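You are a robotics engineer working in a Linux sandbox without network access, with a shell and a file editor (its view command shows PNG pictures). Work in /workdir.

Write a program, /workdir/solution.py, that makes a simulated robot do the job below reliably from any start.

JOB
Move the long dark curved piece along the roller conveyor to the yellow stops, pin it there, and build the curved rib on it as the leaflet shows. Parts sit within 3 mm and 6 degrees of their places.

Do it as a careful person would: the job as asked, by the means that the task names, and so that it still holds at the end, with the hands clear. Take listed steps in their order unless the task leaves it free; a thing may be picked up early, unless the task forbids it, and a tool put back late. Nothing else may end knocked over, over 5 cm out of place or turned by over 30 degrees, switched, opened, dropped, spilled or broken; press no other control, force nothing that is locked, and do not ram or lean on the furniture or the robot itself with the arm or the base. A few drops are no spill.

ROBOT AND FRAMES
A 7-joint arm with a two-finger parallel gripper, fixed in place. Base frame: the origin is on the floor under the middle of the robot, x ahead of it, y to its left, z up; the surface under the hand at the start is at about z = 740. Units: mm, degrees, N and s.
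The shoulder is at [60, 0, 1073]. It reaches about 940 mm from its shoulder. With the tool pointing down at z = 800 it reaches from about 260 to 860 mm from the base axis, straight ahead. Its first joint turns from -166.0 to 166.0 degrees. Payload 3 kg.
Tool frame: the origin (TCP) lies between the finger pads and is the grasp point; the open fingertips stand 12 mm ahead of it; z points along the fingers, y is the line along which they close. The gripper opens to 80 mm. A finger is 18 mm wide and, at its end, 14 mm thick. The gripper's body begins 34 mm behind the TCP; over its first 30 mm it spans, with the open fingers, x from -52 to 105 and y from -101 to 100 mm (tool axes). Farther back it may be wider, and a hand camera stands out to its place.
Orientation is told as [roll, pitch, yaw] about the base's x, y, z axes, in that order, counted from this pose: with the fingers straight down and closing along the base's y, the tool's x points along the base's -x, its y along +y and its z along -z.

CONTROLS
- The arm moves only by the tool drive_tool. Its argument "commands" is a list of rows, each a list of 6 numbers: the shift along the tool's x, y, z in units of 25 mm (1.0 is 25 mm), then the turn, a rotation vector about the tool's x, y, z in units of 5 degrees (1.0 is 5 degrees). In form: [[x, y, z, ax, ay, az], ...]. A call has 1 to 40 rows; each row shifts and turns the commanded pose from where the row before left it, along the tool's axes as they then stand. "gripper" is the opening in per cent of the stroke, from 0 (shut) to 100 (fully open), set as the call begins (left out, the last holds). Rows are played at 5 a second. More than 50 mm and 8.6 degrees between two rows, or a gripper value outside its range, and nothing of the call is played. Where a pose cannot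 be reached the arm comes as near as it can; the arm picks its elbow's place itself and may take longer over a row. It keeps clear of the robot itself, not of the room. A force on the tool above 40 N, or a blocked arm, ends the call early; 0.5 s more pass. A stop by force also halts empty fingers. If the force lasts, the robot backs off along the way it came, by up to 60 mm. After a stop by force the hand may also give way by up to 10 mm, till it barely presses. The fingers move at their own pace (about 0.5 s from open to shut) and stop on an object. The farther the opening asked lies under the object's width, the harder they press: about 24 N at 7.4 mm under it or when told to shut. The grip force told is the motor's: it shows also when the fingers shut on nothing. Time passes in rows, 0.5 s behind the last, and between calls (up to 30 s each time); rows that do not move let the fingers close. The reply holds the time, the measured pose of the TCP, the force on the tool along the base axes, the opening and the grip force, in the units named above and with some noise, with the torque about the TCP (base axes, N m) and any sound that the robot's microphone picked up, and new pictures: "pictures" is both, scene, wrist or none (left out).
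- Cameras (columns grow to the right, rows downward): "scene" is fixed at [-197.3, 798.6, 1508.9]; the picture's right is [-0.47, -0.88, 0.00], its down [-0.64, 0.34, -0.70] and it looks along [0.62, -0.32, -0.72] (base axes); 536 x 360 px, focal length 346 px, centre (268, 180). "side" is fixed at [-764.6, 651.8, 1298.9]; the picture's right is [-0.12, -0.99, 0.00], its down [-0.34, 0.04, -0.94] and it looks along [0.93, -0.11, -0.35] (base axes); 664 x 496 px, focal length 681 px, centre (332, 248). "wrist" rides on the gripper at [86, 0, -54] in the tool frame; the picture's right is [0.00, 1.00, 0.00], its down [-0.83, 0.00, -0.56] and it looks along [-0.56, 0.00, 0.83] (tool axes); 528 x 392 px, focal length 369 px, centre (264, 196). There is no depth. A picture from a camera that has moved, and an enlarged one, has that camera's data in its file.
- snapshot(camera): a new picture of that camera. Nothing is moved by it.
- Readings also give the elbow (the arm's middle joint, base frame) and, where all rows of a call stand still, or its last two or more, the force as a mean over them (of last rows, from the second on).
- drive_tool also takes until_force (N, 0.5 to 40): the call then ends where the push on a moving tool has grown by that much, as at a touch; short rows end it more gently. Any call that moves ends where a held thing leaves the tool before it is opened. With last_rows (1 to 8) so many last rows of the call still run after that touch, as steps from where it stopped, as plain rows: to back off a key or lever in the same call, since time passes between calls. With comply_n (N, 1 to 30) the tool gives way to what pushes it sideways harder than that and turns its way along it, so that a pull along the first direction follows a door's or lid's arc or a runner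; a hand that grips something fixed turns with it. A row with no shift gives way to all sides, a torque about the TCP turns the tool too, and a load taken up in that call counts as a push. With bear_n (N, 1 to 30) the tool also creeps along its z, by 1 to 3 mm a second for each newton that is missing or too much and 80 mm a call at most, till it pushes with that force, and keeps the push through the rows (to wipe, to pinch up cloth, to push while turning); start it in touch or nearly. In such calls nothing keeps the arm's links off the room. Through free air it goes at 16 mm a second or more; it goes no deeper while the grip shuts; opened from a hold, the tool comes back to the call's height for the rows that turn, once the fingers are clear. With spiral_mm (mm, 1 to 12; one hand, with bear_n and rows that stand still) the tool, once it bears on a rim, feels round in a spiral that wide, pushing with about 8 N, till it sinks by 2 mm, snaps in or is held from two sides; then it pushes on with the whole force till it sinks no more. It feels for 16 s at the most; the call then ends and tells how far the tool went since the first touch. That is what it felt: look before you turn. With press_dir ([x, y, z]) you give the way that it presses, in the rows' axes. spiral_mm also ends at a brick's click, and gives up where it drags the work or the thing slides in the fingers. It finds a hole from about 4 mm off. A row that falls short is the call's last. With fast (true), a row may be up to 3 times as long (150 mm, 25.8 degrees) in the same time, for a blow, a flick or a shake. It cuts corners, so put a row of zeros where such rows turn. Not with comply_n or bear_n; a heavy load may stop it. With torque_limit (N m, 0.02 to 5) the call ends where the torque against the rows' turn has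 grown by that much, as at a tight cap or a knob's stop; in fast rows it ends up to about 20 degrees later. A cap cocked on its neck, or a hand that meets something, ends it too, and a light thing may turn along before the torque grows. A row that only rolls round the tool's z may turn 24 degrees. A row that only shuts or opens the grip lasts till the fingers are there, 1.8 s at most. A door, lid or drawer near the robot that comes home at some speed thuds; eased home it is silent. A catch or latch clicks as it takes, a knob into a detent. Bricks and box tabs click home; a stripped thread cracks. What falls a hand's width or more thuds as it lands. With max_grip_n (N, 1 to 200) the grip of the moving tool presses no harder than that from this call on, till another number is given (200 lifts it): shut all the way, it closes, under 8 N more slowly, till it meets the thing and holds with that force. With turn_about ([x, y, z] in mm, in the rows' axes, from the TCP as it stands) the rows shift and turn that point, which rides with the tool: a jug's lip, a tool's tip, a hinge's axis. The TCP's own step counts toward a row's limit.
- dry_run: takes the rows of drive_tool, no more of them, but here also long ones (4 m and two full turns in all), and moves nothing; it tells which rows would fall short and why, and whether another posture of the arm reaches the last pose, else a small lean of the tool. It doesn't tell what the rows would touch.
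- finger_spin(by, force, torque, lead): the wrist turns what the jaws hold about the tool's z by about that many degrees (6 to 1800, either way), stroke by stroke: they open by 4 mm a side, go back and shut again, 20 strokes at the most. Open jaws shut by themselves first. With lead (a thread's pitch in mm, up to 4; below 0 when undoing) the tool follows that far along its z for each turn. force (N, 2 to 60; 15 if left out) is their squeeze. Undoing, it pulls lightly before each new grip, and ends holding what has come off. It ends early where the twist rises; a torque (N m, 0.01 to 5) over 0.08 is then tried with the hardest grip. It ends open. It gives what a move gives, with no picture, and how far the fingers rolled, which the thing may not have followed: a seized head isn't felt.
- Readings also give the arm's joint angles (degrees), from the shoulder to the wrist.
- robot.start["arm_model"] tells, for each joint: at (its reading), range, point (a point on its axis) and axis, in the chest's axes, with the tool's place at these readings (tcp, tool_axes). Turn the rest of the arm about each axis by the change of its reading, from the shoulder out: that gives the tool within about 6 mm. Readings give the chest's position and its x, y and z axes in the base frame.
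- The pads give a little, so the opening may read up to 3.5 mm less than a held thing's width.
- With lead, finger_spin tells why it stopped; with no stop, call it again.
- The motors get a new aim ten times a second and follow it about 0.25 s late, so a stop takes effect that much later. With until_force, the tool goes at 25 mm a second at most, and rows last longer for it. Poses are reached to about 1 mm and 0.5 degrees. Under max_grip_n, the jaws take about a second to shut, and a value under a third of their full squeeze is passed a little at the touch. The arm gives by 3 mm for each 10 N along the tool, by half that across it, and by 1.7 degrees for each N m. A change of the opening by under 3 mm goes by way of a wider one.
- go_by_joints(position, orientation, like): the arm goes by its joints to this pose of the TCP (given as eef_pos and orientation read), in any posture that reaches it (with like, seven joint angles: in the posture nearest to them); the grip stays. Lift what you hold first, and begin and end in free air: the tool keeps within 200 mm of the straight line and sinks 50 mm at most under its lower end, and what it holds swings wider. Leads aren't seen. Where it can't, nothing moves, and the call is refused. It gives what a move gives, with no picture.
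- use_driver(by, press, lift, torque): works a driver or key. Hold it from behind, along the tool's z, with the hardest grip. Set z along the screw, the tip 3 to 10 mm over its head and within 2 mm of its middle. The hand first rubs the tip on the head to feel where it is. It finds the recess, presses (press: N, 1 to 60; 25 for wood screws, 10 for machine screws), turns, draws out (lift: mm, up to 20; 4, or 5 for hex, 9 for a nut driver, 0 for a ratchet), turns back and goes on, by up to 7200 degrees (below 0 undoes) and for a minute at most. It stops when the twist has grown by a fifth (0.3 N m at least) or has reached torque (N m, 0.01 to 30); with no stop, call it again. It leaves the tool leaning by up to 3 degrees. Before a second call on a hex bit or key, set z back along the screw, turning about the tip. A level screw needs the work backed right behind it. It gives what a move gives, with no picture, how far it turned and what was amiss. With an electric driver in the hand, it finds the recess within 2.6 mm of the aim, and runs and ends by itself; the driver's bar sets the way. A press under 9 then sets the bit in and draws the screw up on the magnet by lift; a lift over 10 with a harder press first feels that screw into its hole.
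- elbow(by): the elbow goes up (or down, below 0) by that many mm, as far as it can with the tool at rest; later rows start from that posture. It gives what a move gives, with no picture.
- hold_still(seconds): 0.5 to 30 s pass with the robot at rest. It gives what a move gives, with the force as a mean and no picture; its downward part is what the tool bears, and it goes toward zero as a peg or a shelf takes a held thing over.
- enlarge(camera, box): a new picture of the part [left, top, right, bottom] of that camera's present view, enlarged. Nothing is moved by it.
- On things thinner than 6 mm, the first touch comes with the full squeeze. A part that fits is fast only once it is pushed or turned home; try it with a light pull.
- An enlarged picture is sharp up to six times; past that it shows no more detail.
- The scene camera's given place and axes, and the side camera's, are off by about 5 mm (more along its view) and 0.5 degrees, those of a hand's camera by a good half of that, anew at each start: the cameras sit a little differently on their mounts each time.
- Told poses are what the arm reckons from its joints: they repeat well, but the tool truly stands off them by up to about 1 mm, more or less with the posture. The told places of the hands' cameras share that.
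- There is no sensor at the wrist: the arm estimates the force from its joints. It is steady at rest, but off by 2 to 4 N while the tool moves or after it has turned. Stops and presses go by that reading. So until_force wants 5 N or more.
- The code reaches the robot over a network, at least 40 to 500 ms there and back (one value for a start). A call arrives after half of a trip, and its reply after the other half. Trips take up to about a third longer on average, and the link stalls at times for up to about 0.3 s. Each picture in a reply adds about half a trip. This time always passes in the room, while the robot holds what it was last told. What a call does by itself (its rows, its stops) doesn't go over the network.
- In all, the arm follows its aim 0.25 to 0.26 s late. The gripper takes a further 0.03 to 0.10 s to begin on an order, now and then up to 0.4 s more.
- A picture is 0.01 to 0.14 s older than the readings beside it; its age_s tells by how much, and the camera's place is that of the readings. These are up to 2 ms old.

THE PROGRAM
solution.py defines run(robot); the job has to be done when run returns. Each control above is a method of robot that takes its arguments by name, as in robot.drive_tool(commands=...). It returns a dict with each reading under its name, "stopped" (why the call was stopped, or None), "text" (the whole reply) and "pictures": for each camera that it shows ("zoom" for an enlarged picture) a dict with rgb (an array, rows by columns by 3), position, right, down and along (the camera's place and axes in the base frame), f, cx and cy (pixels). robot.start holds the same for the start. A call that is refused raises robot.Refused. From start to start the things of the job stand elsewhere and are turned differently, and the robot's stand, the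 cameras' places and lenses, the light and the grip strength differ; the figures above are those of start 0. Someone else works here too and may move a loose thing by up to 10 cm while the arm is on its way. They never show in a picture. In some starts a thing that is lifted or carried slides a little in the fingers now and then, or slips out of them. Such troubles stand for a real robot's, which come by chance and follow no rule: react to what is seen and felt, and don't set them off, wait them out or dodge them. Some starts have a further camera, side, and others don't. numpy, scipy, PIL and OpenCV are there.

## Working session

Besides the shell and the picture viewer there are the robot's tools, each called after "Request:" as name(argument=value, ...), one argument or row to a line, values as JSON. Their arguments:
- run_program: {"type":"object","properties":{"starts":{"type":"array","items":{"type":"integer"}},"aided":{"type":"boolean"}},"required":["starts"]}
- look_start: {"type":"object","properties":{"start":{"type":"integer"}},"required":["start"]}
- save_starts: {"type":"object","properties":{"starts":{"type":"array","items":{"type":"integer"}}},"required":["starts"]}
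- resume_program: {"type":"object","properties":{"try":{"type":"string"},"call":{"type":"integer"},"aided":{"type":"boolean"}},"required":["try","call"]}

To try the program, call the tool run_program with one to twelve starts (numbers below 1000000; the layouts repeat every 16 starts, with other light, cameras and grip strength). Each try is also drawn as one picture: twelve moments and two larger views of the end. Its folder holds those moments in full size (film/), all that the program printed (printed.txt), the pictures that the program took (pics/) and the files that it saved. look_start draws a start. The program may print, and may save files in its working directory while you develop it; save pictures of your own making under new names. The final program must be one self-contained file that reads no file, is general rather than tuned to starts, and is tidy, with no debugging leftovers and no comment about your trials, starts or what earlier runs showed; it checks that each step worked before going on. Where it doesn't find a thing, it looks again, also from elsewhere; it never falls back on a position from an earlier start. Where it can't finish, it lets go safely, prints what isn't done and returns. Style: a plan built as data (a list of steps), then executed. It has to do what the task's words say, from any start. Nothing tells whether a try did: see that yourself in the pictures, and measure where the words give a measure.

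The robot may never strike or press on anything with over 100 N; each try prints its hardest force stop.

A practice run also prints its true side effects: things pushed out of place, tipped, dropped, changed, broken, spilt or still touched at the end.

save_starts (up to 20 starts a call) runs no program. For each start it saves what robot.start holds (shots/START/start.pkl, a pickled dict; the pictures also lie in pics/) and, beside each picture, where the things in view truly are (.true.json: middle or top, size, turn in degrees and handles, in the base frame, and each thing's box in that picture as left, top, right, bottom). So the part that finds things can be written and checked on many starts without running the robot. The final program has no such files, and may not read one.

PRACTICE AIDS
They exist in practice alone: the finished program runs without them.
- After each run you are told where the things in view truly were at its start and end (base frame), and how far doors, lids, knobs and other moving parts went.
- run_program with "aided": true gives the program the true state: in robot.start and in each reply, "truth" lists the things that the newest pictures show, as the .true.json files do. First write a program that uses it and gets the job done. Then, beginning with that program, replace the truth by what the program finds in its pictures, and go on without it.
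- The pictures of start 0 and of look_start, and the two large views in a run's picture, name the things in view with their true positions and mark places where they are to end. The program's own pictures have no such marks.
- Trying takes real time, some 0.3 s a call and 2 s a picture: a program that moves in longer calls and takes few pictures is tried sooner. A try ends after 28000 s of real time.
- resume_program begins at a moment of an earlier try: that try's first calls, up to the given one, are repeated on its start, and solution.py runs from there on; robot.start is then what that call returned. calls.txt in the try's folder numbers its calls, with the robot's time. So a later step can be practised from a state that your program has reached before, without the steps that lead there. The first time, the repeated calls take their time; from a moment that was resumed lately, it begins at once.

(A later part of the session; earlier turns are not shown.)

```bash
cd /workdir/dev && cat p3_vision.py p4_arm.py
```

```text
# ---------------------------------------------------------------- pictures

DIRECTIONS = 12


class View:
    """A picture with its camera. `mount` is the correction of the told camera pose, in the camera's axes."""

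    def __init__(self, picture, mount=np.eye(4), width=80.0):
        self.told = np.eye(4)
        self.told[:3] = np.array([picture[key] for key in ("right", "down", "along", "position")], float).T
        self.told[:3, :3] = Rotation.from_matrix(self.told[:3, :3]).as_matrix()
        self.pose = self.told @ mount
        self.f, self.centre = picture["f"], np.array([picture["cx"], picture["cy"]])
        self.rgb = cv2.GaussianBlur(np.asarray(picture["rgb"], np.float32), (0, 0), 0.7)
        self.size = np.array(self.rgb.shape[1::-1])
        self.tool = self.told @ inverse(CAMERA_IN_TOOL)
        self.fingers = [(FINGER, self.tool @ pose) for pose in finger_poses(width)]

    def project(self, points, pose=None):
        local = apply(inverse(self.pose if pose is None else pose), points)
        return self.centre + self.f * local[..., :2] / np.maximum(local[..., 2:], 1.0)

    def on_level(self, pixels, z):
        """Where the rays through these pixels meet a level plane."""
        pixels = np.asarray(pixels, float)
        rays = np.concatenate([(pixels - self.centre) / self.f, np.ones(pixels.shape[:-1] + (1,))], -1)
        rays = rays @ self.pose[:3, :3].T
        return self.pose[:3, 3] + rays * (z - self.pose[2, 3]) / np.minimum(rays[..., 2:], -1e-3)

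    def shows(self, pixels, margin=3):
        return ((pixels > margin) & (pixels < self.size - margin)).all(-1)

    def read(self, image, pixels):
        """The image's values at a two-dimensional array of pixels."""
        return cv2.remap(image, (pixels - 0.5).astype(np.float32), None, cv2.INTER_LINEAR,
                         borderMode=cv2.BORDER_REPLICATE)

    def edge_distances(self):
        """For each of a number of directions, how far each pixel is from an edge that runs that way."""
        doubled = doubled_slope(self.rgb)
        slope = 100 * np.sqrt(doubled)
        edges = cv2.Canny(slope.real.astype(np.int16), slope.imag.astype(np.int16), 120, 200, L2gradient=True) > 0
        runs = np.angle(-doubled)
        return np.array([ndimage.distance_transform_edt(~edges | (np.cos(runs - direction) < 0.85))
                         for direction in np.linspace(0, 2 * np.pi, DIRECTIONS, endpoint=False)])


def doubled_slope(rgb):
    """The square of the contrast's slope as a complex number, which is the same for both senses of an edge."""
    slope = np.gradient(rgb, axis=1) + 1j * np.gradient(rgb, axis=0)
    return (slope ** 2).sum(2) * (40 / (rgb.mean(2) + 25)) ** 2


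def hidden_from(view, points, others):
    hidden = np.zeros(len(points), bool)
    for shape, pose in others:
        for solid in shape:
            back = inverse(pose @ solid.frame)
            hidden |= solid.hides(apply(back, view.pose[:3, 3]), apply(back, points))
    return hidden


def visible_edges(view, shape, pose, others=()):
    """Points and tangents, in the shape's frame, of the edges that the view should show."""
    edges = np.vstack([solid.edges for solid in shape])
    sight = apply(inverse(pose), view.pose[:3, 3]) - edges[:, :3]
    first, second = (sight * edges[:, 6:9]).sum(1) > 0, (sight * edges[:, 9:12]).sum(1) > 0
    edges = edges[np.where(edges[:, 12] > 0, first ^ second, first | second)]
    edges = edges[view.shows(view.project(apply(pose, edges[:, :3])))]
    edges = edges[~hidden_from(view, apply(pose, edges[:, :3]), [(shape, pose)] + list(others))]
    return edges[:, :3], edges[:, 3:6]


def edge_normals(view, points, tangents):
    pixels = view.project(points)
    along = unit(view.project(points + 0.2 * tangents) - pixels)
    return pixels, along[..., ::-1] * [1, -1]


def match_edges(view, points, tangents, reach):
    """For each model point, the picture's edge across it within `reach` pixels.

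    Gives its pixel, its normal (toward the brighter side) and a weight.
    """
    pixels, normals = edge_normals(view, points, tangents)
    steps = np.arange(-np.ceil(reach) - 1.5, np.ceil(reach) + 1.6, 0.5)
    line = pixels[:, None] + steps[None, :, None] * normals[:, None]
    along = normals[:, None, ::-1] * [1, -1]
    profile = sum(view.read(view.rgb, line + k * along) for k in (-1.2, 0, 1.2)) / 3
    slope = np.linalg.norm(profile[:, 2:] - profile[:, :-2], axis=2)
    before, here, after = slope[:, :-2], slope[:, 1:-1], slope[:, 2:]
    steps = steps[2:-2]
    contrast = 40 * here / (profile[:, 2:-2].mean(2) + 25)
    peaks = (here >= before) & (here > after) & (contrast > 1.2)
    merit = peaks * np.sqrt(np.minimum(contrast, 12)) * np.exp(-0.5 * (steps / (0.6 * reach)) ** 2)
    best = np.arange(len(points)), merit.argmax(1)
    bend = np.minimum(before[best] - 2 * here[best] + after[best], -1e-6)
    offset = steps[best[1]] + np.clip(0.25 * (before[best] - after[best]) / bend, -0.5, 0.5)
    rising = (profile[:, 4:] - profile[:, :-4]).sum(2)[best] > 0
    return (pixels + offset[:, None] * normals, np.where(rising[:, None], normals, -normals),
            peaks[best] * np.minimum(contrast[best] / 5, 1))


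def solve_edges(arrange, spread, reaches, guess=0.0):
    """Finds the unknowns that lay the models' edges on the pictures' edges.

    arrange(unknowns) lists (view, camera pose, shape, pose, others); `spread` is how far each unknown may be
    from zero. One more unknown takes up the fraction of a pixel by which bright faces look too large.
    Gives the unknowns, the share of edge points that found their edge, and the number of points.
    """
    spread = np.r_[spread, 0.5]
    free = np.flatnonzero(spread > 0)
    unknowns = np.r_[np.zeros(len(spread) - 1) + guess, 0.0]
    errors = weights = np.zeros(0)
    for reach in reaches:
        matches = []
        for view, camera, shape, pose, others in arrange(unknowns[:-1]):
            view.pose = camera
            points, tangents = visible_edges(view, shape, pose, others)
            if len(points):
                matches.append((points,) + match_edges(view, apply(pose, points), tangents @ pose[:3, :3].T, reach))
            else:
                matches.append((points, np.zeros((0, 2)), np.zeros((0, 2)), np.zeros(0)))
        weights = np.concatenate([match[3] for match in matches])
        if len(weights) < 10:
            return unknowns[:-1], 0.0, len(weights)

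        def residuals(values):
            return np.concatenate([((view.project(apply(pose, points), camera) - found) * normals).sum(1)
                                   for (view, camera, _, pose, _), (points, found, normals, _)
                                   in zip(arrange(values[:-1]), matches)]) + values[-1]

        errors = residuals(unknowns)
        slopes = np.array([residuals(unknowns + 0.01 * np.eye(len(spread))[k]) - errors for k in free]).T / 0.01
        for scale in (0.6, 0.35, 0.2, 0.2):
            trust = weights / (1 + (errors / max(scale * reach, 0.4)) ** 2) ** 2 / max(1.0, reach / 2) ** 2
            step = np.linalg.solve((slopes.T * trust) @ slopes + np.diag(spread[free] ** -2),
                                   -(slopes.T * trust) @ errors - unknowns[free] / spread[free] ** 2)
            unknowns[free] += step
            errors = errors + slopes @ step
    return unknowns[:-1], float(np.mean((weights > 0) & (np.abs(errors) < 0.9))), len(weights)


def fit_pose(shape, pose, views, spread, others=(), reach=3.0, about=None):
    """Lays a shape on its edges in the views, from a guess that is within `reach` mm.

    `spread` is how far the guess may be off along and about the axes of the pose `about` (else its own).
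    Gives the pose and the share of its visible edges that were found.
    """
    about = pose if about is None else about
    rest = inverse(about) @ pose
    scale = np.mean([view.f / np.linalg.norm(view.pose[:3, 3] - pose[:3, 3]) for view in views])
    reaches = np.geomspace(max(reach * scale, 2.0), 1.6, 5)

    def arrange(six):
        return [(view, view.pose, shape, about @ twist(six) @ rest, list(others) + view.fingers) for view in views]

    six, support, count = solve_edges(arrange, spread, np.r_[reaches, 1.6])
    return about @ twist(six) @ rest, support * min(1.0, count / 30)


def edge_scores(view, edges, poses, reach):
    """For each of many poses, how near the edges that face the camera come to like edges of the picture."""
    local = (inverse(view.pose) @ poses).astype(np.float32)
    points = apply_each(local, edges[:, :3])
    eyes = -(local[:, None, :3, 3] @ local[:, :3, :3])[:, 0]
    first, second = (eyes @ normals.T > (normals * edges[:, :3]).sum(1) for normals in (edges[:, 6:9], edges[:, 9:12]))
    flat = points[..., :2] / points[..., 2:]
    pixels = view.centre + view.f * flat
    seen = np.where(edges[:, 12] > 0, first ^ second, first | second) & view.shows(pixels)
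    tangents = (edges[:, 3:6] @ local[:, :3, :3].swapaxes(1, 2))[seen]
    runs = tangents[:, :2] - flat[seen] * tangents[:, 2:]
    direction = np.round(np.arctan2(runs[:, 1], runs[:, 0]) * DIRECTIONS / np.pi).astype(int) % DIRECTIONS
    column, row = pixels[seen].astype(int).T
    misses = view.edge_distances[direction, row, column] * points[seen, 2] / view.f
    return np.bincount(np.nonzero(seen)[0], np.maximum(0, 1 - misses / reach), len(poses)) / (seen.sum(1) + 5)


def scatter_search(kind, pose, views, spread, about, ground=None):
    """The pose that suits the views best among many that are scattered round a guess, ever more narrowly.

    `spread` is as for fit_pose. With a ground, the first ones are made to rest on it.
    """
    random = np.random.default_rng(0)
    edges = random.permutation(np.vstack([solid.edges for solid in kind.shape]).astype(np.float32))[:320]
    poses = pose[None]
    for count, share, reach in ((12000, 1.0, 5.0), (4000, 0.35, 3.5), (3000, 0.15, 2.5), (2000, 0.06, 1.5)):
        noise = random.normal(size=(count, 6)) * spread * share
        moves = np.tile(np.eye(4), (count, 1, 1))
        moves[:, :3, :3], moves[:, :3, 3] = Rotation.from_rotvec(noise[:, 3:], degrees=True).as_matrix(), noise[:, :3]
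        poses = about @ moves @ inverse(about) @ poses[random.integers(len(poses), size=count)]
        if ground and share == 1.0:
            poses[:, 2, 3] -= ground.gap(poses, edges[:, :3])
        poses = poses[np.argsort(-sum(edge_scores(view, edges, poses, reach) for view in views))[:50]]
    return poses[0]


def colour_masks(rgb):
    """Where the colours are the yellow, the red and the blue of the painted parts."""
    red, green, blue = np.moveaxis(rgb + 6.0, -1, 0)
    return {"yellow": (red > 1.9 * blue) & (green > 1.55 * blue) & (red > 70),
            "red": (red > 1.55 * green) & (red > 1.55 * blue) & (green < 1.35 * blue),
            "blue": (blue > 1.6 * red) & (green > 1.25 * red)}


def blob_centres(mask):
    count, _, stats, centres = cv2.connectedComponentsWithStats(mask.astype(np.uint8))
    return centres[1:][stats[1:, cv2.CC_STAT_AREA] >= 3] + 0.5


def station_in(view):
    """The station's pose from its yellow stops and painted parts, and how many of them are seen there."""
    masks = colour_masks(view.rgb)
    seen = [view.on_level(blob_centres(masks[colour]), TABLE_HEIGHT - TABLE + point[2])[:, :2] for colour, point in LANDMARKS]
    model = np.array([point[:2] for _, point in LANDMARKS])
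    best, best_score = None, 0.0
    for i, j in itertools.combinations([k for k in range(len(seen)) if len(seen[k])], 2):
        span = model[j] - model[i]
        for a, b in itertools.product(seen[i], seen[j]):
            if abs(np.linalg.norm(b - a) - np.linalg.norm(span)) > 14:
                continue
            pose = (shift(*(a + b) / 2, TABLE_HEIGHT - TABLE) @ turn(z=heading(b - a) - heading(span))
                    @ shift(*-(model[i] + model[j]) / 2))
            places = apply(pose, np.c_[model, np.zeros(len(model))])[:, :2]
            misses = [np.linalg.norm(blobs - place, axis=1).min() for blobs, place in zip(seen, places) if len(blobs)]
            score = sum(max(0.0, 1 - (miss / 20) ** 2) for miss in misses)
            if score > best_score:
                best, best_score = pose, score
    return best, best_score


def calibrate(views, station):
    """The camera's mount and the station's pose that suit all these views, and how well the worst view then fits."""
    spread = np.array([3, 3, 3, 0.5, 0.5, 0.5, 5, 5, 5, 1e-3, 1e-3, 1])
    stops = np.array([[x, y, 5.0] for x, y in STOPS])
    sighted = []
    for view in views:
        blobs = blob_centres(colour_masks(view.rgb)["yellow"])
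        for stop, pixel in zip(stops, view.project(apply(station, stops))):
            misses = np.linalg.norm(blobs - pixel, axis=1)
            if view.shows(pixel, 30) and (misses < 40).any():
                sighted.append((view, stop, blobs[misses.argmin()]))

    def stop_misses(unknowns):
        misses = [view.project(apply(station @ twist(unknowns[6:]), stop), view.told @ twist(unknowns[:6])) - blob
                  for view, stop, blob in sighted]
        return np.concatenate(misses + [unknowns / spread])

    def arrange(unknowns):
        return [(view, view.told @ twist(unknowns[:6]), FIT_UP_PLATE, station @ twist(unknowns[6:]), view.fingers)
                for view in views]

    rough = least_squares(stop_misses, np.zeros(12), loss="soft_l1", x_scale=spread).x
    unknowns, _, _ = solve_edges(arrange, spread, (6, 5, 4, 3, 2, 1.6, 1.6), rough)
    worst = min(solve_edges(lambda _: [scene], [], [2.0])[1] for scene in arrange(unknowns))
    return twist(unknowns[:6]), station @ twist(unknowns[6:]), worst


def colour_share(view, kind, pose, others):
    """The share of the part's painted surface, as far as it is in sight, that has the kind's colour."""
    points = apply(pose, kind.surface)
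    points = points[view.shows(view.project(points))]
    points = points[~hidden_from(view, points, [(kind.shape, pose)] + list(others) + view.fingers)]
    if len(points) < 4:
        return 0.0
    masks = colour_masks(view.read(view.rgb, view.project(points)[None]))
    return float(np.mean(masks[kind.colour] if kind.colour else ~np.any(list(masks.values()), axis=0)))


def outline_matches(view, kind, rest, level, count=4):
    """Likely poses of a part that rests on a level surface, by the match of its outline from above."""
    points, tangents = rest.outline
    radius = np.linalg.norm(points[:, :2], axis=1).max()
    cell = 1.0 if radius < 60 else 2.0
    height = level + points[:, 2].mean()
    frame = view.on_level(view.size * [[0, 0], [1, 0], [0, 1], [1, 1]], height)[:, :2]
    corner = np.maximum(frame.min(0), view.pose[:2, 3] - 450)
    far_corner = np.minimum(frame.max(0), view.pose[:2, 3] + 450)
    x, y = np.meshgrid(np.arange(corner[0], far_corner[0], cell), np.arange(corner[1], far_corner[1], cell))
    pixels = view.project(np.dstack([x, y, np.full(x.shape, height)]))
    flat = cv2.GaussianBlur(view.read(view.rgb, pixels), (0, 0), 0.8)
    doubled = doubled_slope(flat) * view.shows(pixels)
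    doubled = doubled / (np.abs(doubled) + 1.0)
    doubled = cv2.GaussianBlur(np.dstack([doubled.real, doubled.imag]).astype(np.float32), (0, 0), 0.8)
    size = int(radius / cell) + 2
    best, best_angle = np.full(x.shape, -1.0), np.zeros(x.shape)
    for angle in np.arange(0, rest.turns, min(10.0, np.degrees(2.5 * cell / radius))):
        spin = turn(z=angle)
        cells = np.round(apply(spin, points)[:, :2] / cell).astype(int) + size
        across = -(apply(spin, tangents)[:, :2] @ [1, 1j]) ** 2
        score = 0.0
        for channel, values in enumerate((across.real, across.imag)):
            kernel = np.zeros((2 * size + 1, 2 * size + 1), np.float32)
            np.add.at(kernel, (cells[:, 1], cells[:, 0]), values / len(points))
            score = score + cv2.filter2D(doubled[..., channel], -1, kernel, borderType=cv2.BORDER_CONSTANT)
        best_angle[score > best] = angle
        best = np.maximum(best, score)
    if kind.colour:
        best *= cv2.blur(colour_masks(flat)[kind.colour].astype(np.float32), (15, 15)) > 0.3
    rows, columns = np.nonzero((best == ndimage.maximum_filter(best, 15)) & (best > 0.22))
    order = np.argsort(-best[rows, columns])[:count]
    return [shift(x[r, c], y[r, c], level) @ turn(z=best_angle[r, c]) @ rest.pose
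            for r, c in zip(rows[order], columns[order])]


# ---------------------------------------------------------------- the arm

ROW_UNITS = np.array([25, 25, 25, 5, 5, 5])
MOST_ROWS = 40
STROKE = 80.0


class Trouble(Exception):
    """Something did not go as it should."""


def stretch(tool):
    """How far the upper arm and the forearm have to span for this pose of the tool."""
    wrist = tool[:3, 3] - 207 * tool[:3, 2] - SHOULDER
    along = wrist @ tool[:3, 2]
    return np.hypot(along, np.sqrt(wrist @ wrist - along ** 2) - 88)


def lean_and_yaw(tool):
    """The tool's lean as a rotation vector, and its yaw from the direction that points away from the robot."""
    lean = unit(np.cross(tool[:3, 2], UP)) * angle_between(-tool[:3, 2], UP)
    yaw = heading((turn(*-lean) @ tool @ DOWN)[:3, 0]) - heading(tool[:3, 3] - SHOULDER)
    return lean, (yaw + 135) % 360 - 135


def strain(tool):
    """How awkward a pose of the tool is for the arm; infinite where it is out of reach."""
    span, yaw = stretch(tool), lean_and_yaw(tool)[1]
    if not 230 < span < 714 or abs(yaw - 45) > 150:
        return np.inf
    return max(0.0, span - 690) / 8 + (abs(yaw - 20) / 90) ** 2


def way(start, end, step):
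    """Poses on the straight way to `end`, in steps that one row can take; the yaw stays in the wrist's range."""
    ends = []
    for tool in (start, end):
        lean, yaw = lean_and_yaw(tool)
        ends.append(np.r_[tool[:3, 3], lean, yaw + heading(tool[:3, 3] - SHOULDER)])
    change = ends[1] - ends[0]
    count = int(max(np.linalg.norm(change[:3]) / step, (np.linalg.norm(change[3:6]) + abs(change[6])) / 8)) + 1
    return [twist(state[:6]) @ turn(z=state[6]) @ DOWN for state in np.linspace(*ends, count + 1)[1:]]


class Arm:
    """The robot's controls in terms of poses. `pose` is where the tool is, `aim` where it was told to be."""

    def __init__(self, robot):
        self.robot = robot
        self.mount = np.eye(4)
        self.read(robot.start)
        self.aim = self.pose

    def read(self, reply):
        self.pose = shift(*reply["eef_pos"])
        self.pose[:3, :3] = Rotation.from_euler("xyz", reply["orientation"], degrees=True).as_matrix() @ DOWN[:3, :3]
        self.width, self.force, self.stopped = reply["width"], np.array(reply["force"]), reply["stopped"]
        return reply

    def route(self, targets, step):
        """Poses that lead straight to each target in turn, with a short rest at each."""
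        return [pose for start, end in zip((self.aim,) + targets, targets) for pose in way(start, end, step) + [end]]

    def rows(self, poses):
        return [(untwist(inverse(a) @ b) / ROW_UNITS).tolist() for a, b in zip([self.aim] + poses, poses)]

    def reaches(self, *targets):
        """Whether the arm could go through these poses; nothing moves."""
        poses = self.route(targets, 40.0)
        poses = poses[::-(len(poses) // MOST_ROWS + 1)][::-1]
        return "would fall short" not in self.robot.dry_run(commands=self.rows(poses))["text"]

    def move(self, *targets, step=40.0, **options):
        """Goes through these poses until something stops it."""
        poses = self.route(targets, step)
        for first in range(0, len(poses), MOST_ROWS):
            leg = poses[first:first + MOST_ROWS]
            reply = self.read(self.robot.drive_tool(commands=self.rows(leg), **options))
            if self.stopped or "out of reach" in reply["text"]:
                self.aim = self.pose
                return
            self.aim = leg[-1]

    def go(self, *targets, **options):
        """A move through free air; it has to arrive. What it misses by tells where the aim truly lies."""
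        self.move(*targets, **options)
        if not self.stopped and max(apart(self.pose, targets[-1])) > 2.5 and np.linalg.norm(self.force) < 8:
            self.aim = self.pose
            self.move(targets[-1], **options)
        if self.stopped or max(apart(self.pose, targets[-1])) > 2.5:
            raise Trouble(f"the arm did not arrive ({self.stopped or 'blocked or out of reach'})")
        self.aim = self.aim @ twist(0.25 * untwist(inverse(self.aim) @ self.pose))

    def lower(self, level, force):
        """Goes straight down to a level, or until it meets that force."""
        target = raised(self.aim, level - self.aim[2, 3])
        self.move(target, step=4.0, until_force=force)
        if self.stopped:
            self.aim = raised(target, self.pose[2, 3] - level)

    def feel_in(self):
        """Bears straight down and feels round for the hole."""
        self.stand(2, bear_n=12.0, spiral_mm=3.5, press_dir=(-self.pose[2, :3]).tolist())
        self.aim = self.pose

    def stand(self, rows=1, **options):
        return self.read(self.robot.drive_tool(commands=[[0.0] * 6] * rows, **options))

    def open(self, width):
        self.stand(3, gripper=float(min(100.0, 100 * width / STROKE)))

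    def look(self):
        return View(self.stand(pictures="wrist")["pictures"]["wrist"], self.mount, self.width)
```

```bash
cd /workdir/dev && cat p5_job.py
```

```text
# ---------------------------------------------------------------- the worker

HOVER = 50.0
TRAVEL_MARGIN = 10
SAG = 22.0
RELEASE_PLAY = 12.0
TOLERANCE = 3.0
SEARCH_SPOTS = np.array([[x, y, TABLE] for x in (-690, -460, -230, 0, 230, 400) for y in (-160, 40)], float)
LAYING_SPOTS = np.array([[x, -228, TABLE] for x in range(-330, 300, 60)] + [[-345, -150, TABLE]], float)


@dataclass(eq=False)
class Part:
    kind: Kind
    pose: np.ndarray

    @property
    def middle(self):
        return apply(self.pose, self.kind.surface.mean(0))

    def sits_at(self, pose):
        return self.kind.distance(self.pose, pose) < TOLERANCE


class Worker:
    """The arm together with what is known of the bench.

    `parts` are those whose poses are known; the poses of the `missing` ones tell where to look first.
    `done` gives, for the name of each finished step, the part that it has put in place.
    """

    def __init__(self, robot):
        self.arm = Arm(robot)
        self.first_views = [View(picture) for picture in robot.start["pictures"].values()]
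        self.station = None
        self.parts, self.missing, self.done = [], [], {}
        self.held = self.in_hand = None

    def things(self, *without):
        """What may hide a part, as (shape, pose) pairs."""
        return [(FURNITURE, self.station)] + [(part.kind.shape, part.pose) for part in self.parts if part not in without]

    def ground(self, margin, *without):
        station = shift(z=-TABLE_HEIGHT) if self.station is None else self.station
        return Ground(station, [part for part in self.parts if part not in without + (self.held,)], margin)

    def forget(self, part):
        """Counts a part as missing, and the steps that placed it as not done."""
        self.parts.remove(part)
        self.missing.append(part)
        self.done = {name: placed for name, placed in self.done.items() if placed is not part}

    # ------------------------------------------------------------ moving and looking

    def travel(self, target):
        """Goes up, across and down to a pose, on the lowest level that keeps the hand and its load clear."""
        ground, points = self.ground(TRAVEL_MARGIN), hand_points(self.arm.width)
        if self.held:
            sagged = inverse(self.arm.pose) @ raised(self.arm.pose @ self.in_hand, -SAG)
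            points = np.vstack([points, apply(sagged, self.held.kind.skin)])
        ends = self.arm.aim, target
        for level in min(end[2, 3] for end in ends) + np.arange(0, 400, 10):
            first, second = [raised(end, max(0.0, level - end[2, 3])) for end in ends]
            if ground.gap([first] + way(first, second, 15), points).min() > TRAVEL_MARGIN:
                corners = [corner for corner, end in zip((first, second), ends) if corner[2, 3] > end[2, 3] + 0.1]
                return self.arm.go(*corners, target, step=30.0 if self.held else 40.0)
        raise Trouble("there is no free way for the hand")

    def look_at(self, point, distance, *angles):
        """Pictures of a point from those (yaw, pitch) angles that can be reached.

        Yaw 0 is from the robot's side; pitch 34 looks straight down.
        """
        camera = (CAMERA_IN_TOOL @ shift(z=distance))[:3, 3]
        ground, views = self.ground(20), []
        for yaw, pitch in angles:
            for lean in range(0, 45, 4):
                tool = (shift(*point) @ turn(z=heading(point - SHOULDER)) @ turn(y=-lean) @ turn(z=yaw)
                        @ turn(y=pitch) @ DOWN @ shift(*-camera))
                if strain(tool) < np.inf and stretch(tool) < 695 and ground.gap(tool, hand_points(STROKE)) > 20:
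                    self.travel(tool)
                    views.append(self.arm.look())
                    break
        return views

    def fitted(self, part, guess, views, spread, reach):
        """The pose near a guess in which the views show the part, and how well they do."""
        kind, others = part.kind, self.things(part)
        pose, support = fit_pose(kind.shape, guess, views, spread, others, reach, shift(*Part(kind, guess).middle))
        painted = max(colour_share(view, kind, pose, others) for view in views) > 0.5
        return pose, support * painted

    def measure(self, part, views, spread, reach=3.0, least=0.55):
        """Corrects a part's pose by the views; a part that they do not show there is missing."""
        pose, support = self.fitted(part, part.pose, views, spread, reach)
        if support < least:
            self.forget(part)
            raise Trouble(f"the {part.kind.name} is not where it should be")
        part.pose = pose

    # ------------------------------------------------------------ finding parts

    def sightings(self, view, sought):
        """Poses in which a view seems to show a missing part, the likeliest first."""
        kind, ground = sought.kind, self.ground(0)
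        guesses = [guess for rest, level in itertools.product(kind.rests, kind.levels)
                   for guess in outline_matches(view, kind, rest, self.station[2, 3] + level)
                   if -25 < ground.gap(guess, kind.skin) < 25]
        fits = [self.fitted(sought, guess, [view], (3, 3, 3, 4, 4, 4), 4.0) for guess in [sought.pose] + guesses]
        poses, pixels = [], [view.project(part.middle) for part in self.parts if part.kind is kind]
        for pose, support in sorted(fits, key=lambda pair: -pair[1]):
            pixel = view.project(Part(kind, pose).middle)
            if support > 0.45 and all(np.linalg.norm(pixel - other) > 12 for other in pixels):
                poses.append(pose)
                pixels.append(pixel)
        return poses

    def examine(self, sought, guess, view):
        """Takes a closer look at a sighting, and gives the part's pose if it is truly there."""
        kind, ground, middle = sought.kind, self.ground(0), Part(sought.kind, guess).middle
        views = [view] + self.look_at(middle, kind.sight, (0, -5))
        pose, support = self.fitted(sought, guess, views, (4, 4, 4, 6, 6, 4), 5.0)
        if support < 0.8:
            views += self.look_at(middle, kind.sight, (50, 25))
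            about = shift(*middle) @ turn(z=heading(guess[:3, 0]))
            width, length = np.abs(apply(inverse(about) @ guess, kind.skin)).max(0)[1::-1]
            spread = 6, 6, 6, min(30, 700 / width), min(30, 900 / length), 300 / max(width, length)
            tilted = scatter_search(kind, guess, views, spread, about, ground)
            pose, support = max((self.fitted(sought, start, views, (3, 3, 3, 6, 6, 4), 3.0) for start in (pose, tilted)),
                                key=lambda pair: pair[1])
        known = any(kind.distance(pose, part.pose) < 8 for part in self.parts if part.kind is kind)
        if support < 0.7 or len(views) < 2 or known:
            return None
        if kind.distance(pose, sought.pose) < 8:
            return pose
        return self.settled(kind, pose) if abs(ground.gap(pose, kind.skin)) < 6 else None

    def settled(self, kind, pose):
        """The pose made to rest squarely on the ground, where it all but does."""
        for rest, spin in itertools.product(kind.rests, kind.alike):
            square = levelled(pose @ spin @ inverse(rest.pose)) @ rest.pose
            if np.abs(apply(square, kind.surface) - apply(pose @ spin, kind.surface)).max() < 1.6:
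                gap = self.ground(0).gap(square, kind.skin)
                return raised(square, -gap) if abs(gap) < 3 else square
        return pose

    def search(self, sought):
        """Looks over the bench, first where a missing part is thought to be, until it is found."""
        spots = sorted(apply(self.station, SEARCH_SPOTS), key=lambda spot: np.linalg.norm(spot - sought.middle))
        looks = [(spot, (0, 25)) for spot in [sought.middle] + spots]
        looks[3:3] = [(sought.middle, angles) for angles in ((0, -10), (80, 0), (-80, 0))]
        for spot, angles in looks:
            for view in self.look_at(spot, 340, angles):
                for guess in self.sightings(view, sought)[:3]:
                    pose = self.examine(sought, guess, view)
                    if pose is not None:
                        sought.pose = pose
                        self.missing.remove(sought)
                        self.parts.append(sought)
                        return
        raise Trouble(f"a {sought.kind.name} is nowhere to be seen")

    def loose(self, kind):
        """The parts of a kind that are not yet fitted, all of them found."""
        for sought in [part for part in self.missing if part.kind is kind]:
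            self.search(sought)
        return [part for part in self.parts if part.kind is kind and (kind is LONG or part not in self.done.values())]

    # ------------------------------------------------------------ gripping

    def choose_grip(self, part, grips, outlook):
        """The cost of the easiest grip that has room and suits the work, and that grip.

        outlook(part, in_hand, width) gives the cost of the work and the tool's pose at its end.
        """
        roomy, tight = self.ground(4, part), self.ground(1, part)
        least, best = np.inf, None
        for cost, grip in sorted(((grip.cost + strain(part.pose @ grip.tool), grip) for grip in grips),
                                 key=lambda pair: pair[0]):
            tool = part.pose @ grip.tool
            if cost >= least:
                break
            if roomy.gap(tool, hand_points(grip.width + grip.play)) < 0.5:
                cost, grip = cost + 3, replace(grip, play=7.0)
                if tight.gap(tool, hand_points(grip.width + grip.play)) < 0.5:
                    continue
            further, end = outlook(part, inverse(grip.tool), grip.width)
            if cost + further < least and self.arm.reaches(raised(tool, HOVER), tool, raised(end, HOVER), end):
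                least, best = cost + further, grip
        return least, best

    def rough_grips(self, part):
        """Grips from above, as deep as there is room for, that need not be square to the part."""
        ground, cloud = self.ground(1, part), apply(part.pose, part.kind.fine_skin[::3])
        size = np.linalg.norm(cloud - part.middle, axis=1).max()
        for yaw, roll, lean, offset in itertools.product(range(0, 360, 15), (0, -4, 4, -12, 12), (0, -20, 20),
                                                         size * np.array([0, -0.15, 0.15, -0.3, 0.3])):
            tool = shift(*part.middle) @ turn(z=yaw) @ shift(offset) @ turn(roll, lean) @ DOWN
            local = apply(inverse(tool), cloud)
            across = local[np.abs(local[:, 0]) < PAD_HALF_WIDTH, 1]
            if not len(across) or np.ptp(across) > STROKE - 12:
                continue
            tool = tool @ shift(y=(across.min() + across.max()) / 2)
            tool = raised(tool, max(0.0, 1 - ground.gap(tool, hand_points(np.ptp(across) + 7))))
            local = apply(inverse(tool), cloud)
            pinched = local[(np.abs(local[:, 0]) < PAD_HALF_WIDTH) & (local[:, 2] < PAD_END - 1.5)]
            if len(pinched) < 10 or np.ptp(pinched[:, 1]) < 0.8 * np.ptp(across) or local[:, 2].min() < -32:
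                continue
            sides = [pinched[sign * pinched[:, 1] > (sign * pinched[:, 1]).max() - 1].mean(0) for sign in (1, -1)]
            skew = angle_between(sides[0] - sides[1], np.array([0.0, 1.0, 0.0]))
            shallow = max(sides[0][2], sides[1][2], 4.0)
            off_centre = np.linalg.norm((apply(tool, (sides[0] + sides[1]) / 2) - part.middle)[:2])
            cost = (skew / 8) ** 2 + shallow + off_centre / 5 + abs(roll) / 4 + abs(lean) / 10
            yield Grip(inverse(part.pose) @ tool, np.ptp(across), cost, feel=shallow > 4)

    def grasp(self, part, grip):
        """Looks at the part once more from just above it, then goes down and shuts the hand on it."""
        self.arm.open(grip.width + grip.play)
        self.travel(raised(part.pose @ grip.tool, HOVER))
        self.measure(part, [self.arm.look()], (2, 2, 0.7, 0, 0, 2))
        target = part.pose @ grip.tool
        self.arm.go(raised(target, 40), step=15)
        self.arm.lower(target[2, 3] - (5 if grip.feel else 0), 7.0)
        if self.arm.stopped:
            self.arm.move(raised(self.arm.aim, 1.0))
        if self.arm.pose[2, 3] < target[2, 3] + 4:
            self.arm.open(0.0)
        if not 0.6 * grip.width < self.arm.width < grip.width + 3:
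            self.arm.open(grip.width + grip.play)
            self.forget(part)
            raise Trouble(f"the fingers did not close on the {part.kind.name}")
        unsquared = untwist(inverse(self.arm.pose) @ target) * [1, 0, 1, 0, 1, 0]
        self.held, self.in_hand = part, twist(unsquared) @ inverse(grip.tool)

    def pick_up(self, kind, outlook):
        """Takes a loose part in a grip that suits the work; one that lies awkwardly is first laid out afresh."""
        for _ in range(3):
            parts = self.loose(kind)
            choices = [self.choose_grip(part, kind.grips, outlook) + (part,) for part in parts]
            _, grip, part = min(choices, key=lambda choice: choice[0])
            if grip:
                self.grasp(part, grip)
                return self.arm.go(raised(self.arm.pose, 15), step=8)
            part = max(parts, key=lambda part: not any(part.sits_at(self.station @ rack) for rack in kind.racks))
            _, grip = self.choose_grip(part, self.rough_grips(part), self.place_to_lay)
            if not grip:
                break
            self.grasp(part, grip)
            self.lay_down()
        raise Trouble(f"the {kind.name} cannot be gripped as it lies")

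    def look_in_hand(self):
        """Finds how the held part truly sits between the fingers, and gives the picture."""
        part, view = self.held, self.arm.look()
        kind, others = part.kind, self.things(part)
        part.pose = view.tool @ self.in_hand
        pose, support = fit_pose(kind.shape, part.pose, [view], (0.6, 0.6, 1.5, 0.5, 1, 0.5), others, 3.0, view.tool)
        guess = scatter_search(kind, raised(part.pose, -8), [view], (4, 0.3, 9, 2, 15, 0.5), view.tool)
        slid, slid_support = fit_pose(kind.shape, guess, [view], (2, 0.6, 2, 2, 4, 0.5), others, 2.0, view.tool)
        if max(support, slid_support) < 0.55:
            raise Trouble(f"the {kind.name} is not seen in the hand")
        part.pose = slid if slid_support > support + 0.1 else pose
        self.in_hand = inverse(view.tool) @ part.pose
        return view

    def release(self):
        """Opens the hand and lifts it clear."""
        self.held.pose = self.arm.pose @ self.in_hand
        self.held = None
        self.arm.open(self.arm.width + RELEASE_PLAY)
        self.arm.go(raised(self.arm.aim, HOVER), step=20)

    # ------------------------------------------------------------ putting things right

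    def place_to_lay(self, part, in_hand, width):
        """The cost of laying a held part on a clear piece of the table, and the tool's pose for it."""
        kind, ground, hand = part.kind, self.ground(15, part), hand_points(width + RELEASE_PLAY)
        least, best = np.inf, None
        for spot in LAYING_SPOTS:
            laid = self.station @ shift(*spot) @ kind.rests[0].pose
            if ground.gap(laid, kind.skin) < -1:
                continue
            for spin, most in itertools.product(kind.alike[::len(kind.alike) // 8 + 1], (45, 25)):
                tool = laid @ spin @ inverse(in_hand)
                lean = lean_and_yaw(tool)[0]
                excess = max(0.0, np.linalg.norm(lean) - most)
                tool = shift(*laid[:3, 3]) @ turn(*-unit(lean) * excess) @ shift(*-laid[:3, 3]) @ tool
                tool = raised(tool, -ground.gap(tool @ in_hand, kind.skin))
                cost = strain(tool) + excess / 10 + np.linalg.norm(tool[:3, 3] - part.middle) / 300
                if cost < least and ground.gap(tool, hand) > -0.5:
                    least, best = cost, tool
        return least, best

    def lay_down(self):
        """Puts the held part on a clear piece of the table, or for want of one on what is under it."""
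        part = self.held
        _, tool = self.place_to_lay(part, self.in_hand, self.arm.width)
        if tool is not None:
            self.travel(raised(tool, SAG + 15))
        self.arm.lower(self.station[2, 3] + TABLE, 7.0)
        self.forget(part)
        self.release()

    def recover(self):
        """Leaves the hand empty and clear after a trouble."""
        self.arm.stand(3)
        if self.held and self.arm.width < 2:
            part, self.held = self.held, None
            x, y, _ = (part.middle + self.arm.pose[:3, 3]) / 2
            part.pose = shift(x, y, self.station[2, 3] + TABLE)
            self.forget(part)
        if self.arm.pose[2, 3] < TABLE_HEIGHT + 150:
            self.arm.move(raised(self.arm.pose, 30), step=10)
        if self.held:
            self.lay_down()


# ---------------------------------------------------------------- the steps

def find_station(worker, step):
    """Finds the fixture, and from several views of it how the hand's camera truly sits."""
    guess, score = max(map(station_in, worker.first_views), key=lambda pair: pair[1])
    spots = [apply(turn(z=angle), [700, 0, TABLE_HEIGHT]) for angle in (30, 0, 60, -30, 90, -60)]
    if score > 2.5:
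        spots.insert(0, apply(guess, [0, -60, 0]))
    for view in (view for spot in spots for view in worker.look_at(spot, 400, (0, 15))):
        station, score = station_in(view)
        if score > 3.5:
            station, support = fit_pose(FIT_UP_PLATE, station, [view], (8, 8, 8, 0, 0, 2), reach=10.0)
            if support > 0.4:
                break
    else:
        raise Trouble("the fixture is not to be seen")
    worker.station = station
    views = ([view] + worker.look_at(apply(station, [150, 10, 0]), 220, (-80, 0), (0, -15), (0, 34), (100, 0))
             + worker.look_at(apply(station, [-140, 10, 0]), 220, (100, 10), (0, 10)))
    mount, station, worst = calibrate(views, station)
    if worst < 0.5:
        raise Trouble("the views of the fixture do not agree")
    worker.arm.mount, worker.station = mount, station
    worker.parts = [Part(kind, station @ rack) for kind in KINDS for rack in kind.racks]
    worker.missing = [Part(kind, station @ shift(*area)) for kind in KINDS for area in kind.areas]


def slide(worker, step):
    """Draws the long piece over the rollers and the plate to its seat, without lifting it."""
    piece, = worker.loose(LONG)
    via, goal = worker.station @ step.via, worker.station @ step.seat
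    route = [via, goal] if apply(inverse(via), piece.middle)[0] < 0 else [goal]
    ground = worker.ground(1, piece)

    def outlook(_, in_hand, width):
        tools = [raised(pose, piece.pose[2, 3] - pose[2, 3]) @ inverse(in_hand) for pose in [piece.pose] + route]
        sweep = [tool for start, end in zip(tools, tools[1:]) for tool in way(start, end, 6)]
        clear = min(ground.gap(sweep, hand_points(width)).min(), ground.gap(tools[-1], hand_points(width + RELEASE_PLAY)))
        return max(map(strain, tools[1:])) if clear > 0 else np.inf, tools[-1]

    if LONG.distance(piece.pose, goal) > step.within:
        _, grip = worker.choose_grip(piece, LONG.grips, outlook)
        if not grip:
            raise Trouble("the long piece cannot be gripped as it lies")
        worker.grasp(piece, grip)
        worker.arm.move(*[raised(pose, piece.pose[2, 3] - pose[2, 3]) @ inverse(worker.in_hand) for pose in route],
                        step=step.pace)
        worker.release()
        piece.pose = raised(levelled(piece.pose), goal[2, 3] - piece.pose[2, 3])
        worker.measure(piece, [worker.arm.look()] + worker.look_at(piece.middle, 300, (0, 25)), (4, 4, 0.3, 0, 0, 2), 5.0)
    if LONG.distance(piece.pose, goal) > step.within:
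        raise Trouble("the long piece has not come to its place")
    return piece


def fit(worker, step):
    """Picks up a part, seats it in its host and lets go."""
    kind, host, arm = step.kind, worker.done[step.host], worker.arm
    for part in worker.loose(kind):
        if part.sits_at(host.pose @ step.seat):
            return part

    def outlook(part, in_hand, width):
        ground, seats = worker.ground(2, part), [host.pose @ step.seat @ spin for spin in kind.alike]
        if ground.gap(seats[0], kind.skin) > -kind.tab - 2.5:
            for tool in sorted((seat @ inverse(in_hand) for seat in seats), key=strain):
                if strain(tool) < np.inf and ground.gap(tool, hand_points(width + RELEASE_PLAY)) > 1.5:
                    return strain(tool), tool
        return np.inf, None

    def seated_tool():
        _, tool = outlook(worker.held, worker.in_hand, arm.width)
        if tool is None:
            raise Trouble(f"the {kind.name} cannot be seated as it is held")
        return tool

    worker.pick_up(kind, outlook)
    part = worker.held
    for _ in range(3):
        aside = host.pose @ shift(y=-step.aside) @ inverse(host.pose)
        worker.travel(raised(aside @ seated_tool(), kind.tab + SAG + TRAVEL_MARGIN + 2))
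        worker.measure(host, [worker.look_in_hand()], (1.5, 1.5, 1, 0, 0, 0.5))
        target = seated_tool()
        arm.go(raised(target, kind.tab + 8), step=10)
        arm.lower(target[2, 3] - 12, 14.0)
        if arm.pose[2, 3] > target[2, 3] + 1.5:
            arm.feel_in()
        if arm.pose[2, 3] < target[2, 3] + 2:
            break
        arm.go(raised(arm.pose, 12), step=8)
    else:
        raise Trouble(f"the {kind.name} does not go in")
    worker.release()
    check_seat(worker, step, part, [arm.look()])
    return part


def check_seat(worker, step, part, views):
    """Raises a trouble unless the views show the part in the step's seat."""
    part.pose = seat = (worker.done[step.host].pose if step.host else worker.station) @ step.seat
    worker.measure(part, views, (1, 1, 2, 2, 2, 1), least=0.5)
    if not part.sits_at(seat):
        worker.forget(part)
        raise Trouble(f"the {part.kind.name} is not in its seat")
    part.pose = levelled(part.pose)


def inspect(worker, step):
    """Looks along the rib and checks each part that has been fitted."""
    views = [view for x in (-110, 0, 110)
             for view in worker.look_at(apply(worker.station, [x, 20, 30]), 240, (0, -10))]
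    last_steps = {worker.done[earlier.name]: earlier for earlier in PLAN if worker.done.get(earlier.name)}
    for part, earlier in last_steps.items():
        check_seat(worker, earlier, part, views)


# ---------------------------------------------------------------- the plan

@dataclass
class Step:
    """One step of the plan.

    seat: where its part goes, in the frame of the part of the step `host`, or else of the station.
    aside: how far short of the seat a part that would hide its host is held for the last look.
    via, pace, within: a slide's way point, its length a row and how near it has to come.
    """
    name: str
    action: callable
    kind: Kind = None
    seat: np.ndarray = None
    host: str = ""
    aside: float = 0.0
    via: np.ndarray = None
    pace: float = 0.0
    within: float = 0.0


BASE, TOP = "long piece to the stops", "short strip"
PLAN = [
    Step("find the fixture", find_station),
    Step("long piece onto the plate", slide, LONG, shift(-45, 1), via=shift(-250, 1), pace=16, within=70),
    Step(BASE, slide, LONG, LONG_SEAT, via=shift(-6, -3) @ LONG_SEAT, pace=5, within=2),
    *[Step(f"pin {n}", fit, PIN, on_arc(length, THICK), BASE) for n, length in enumerate(PIN_ARCS[::-1], 1)],
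    *[Step(f"web {n}", fit, WEB, on_arc(length, THICK) @ turn(z=90), BASE) for n, length in enumerate(WEB_ARCS[::-1], 1)],
    Step("check the pins and webs", inspect),
    Step(TOP, fit, STRIP, shift(z=THICK + 40), BASE, aside=50),
    *[Step(f"lug {n}", fit, LUG, on_arc(length, THICK), TOP) for n, length in enumerate(LUG_ARCS[::-2], 1)],
    Step("lifting eye", fit, EYE, on_arc(LUG_ARCS[1], THICK), TOP),
    Step("check the rib", inspect),
]
MOST_TRIES = 5


def run(robot):
    """Does the first step of the plan that is not done, until all are or one has been tried too often."""
    worker, tries = Worker(robot), collections.Counter()
    while left := [step for step in PLAN if step.name not in worker.done]:
        step = left[0]
        tries[step.name] += 1
        if tries[step.name] > MOST_TRIES:
            print("Not done:", ", ".join(step.name for step in left))
            return
        try:
            placed = step.action(worker, step)
            worker.done[step.name] = placed
        except (Trouble, robot.Refused) as trouble:
            print(f"{step.name}: {trouble}")
            try:
                worker.recover()
            except (Trouble, robot.Refused) as trouble:
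                print(f"recovering: {trouble}")
    print("The rib is built.")
```

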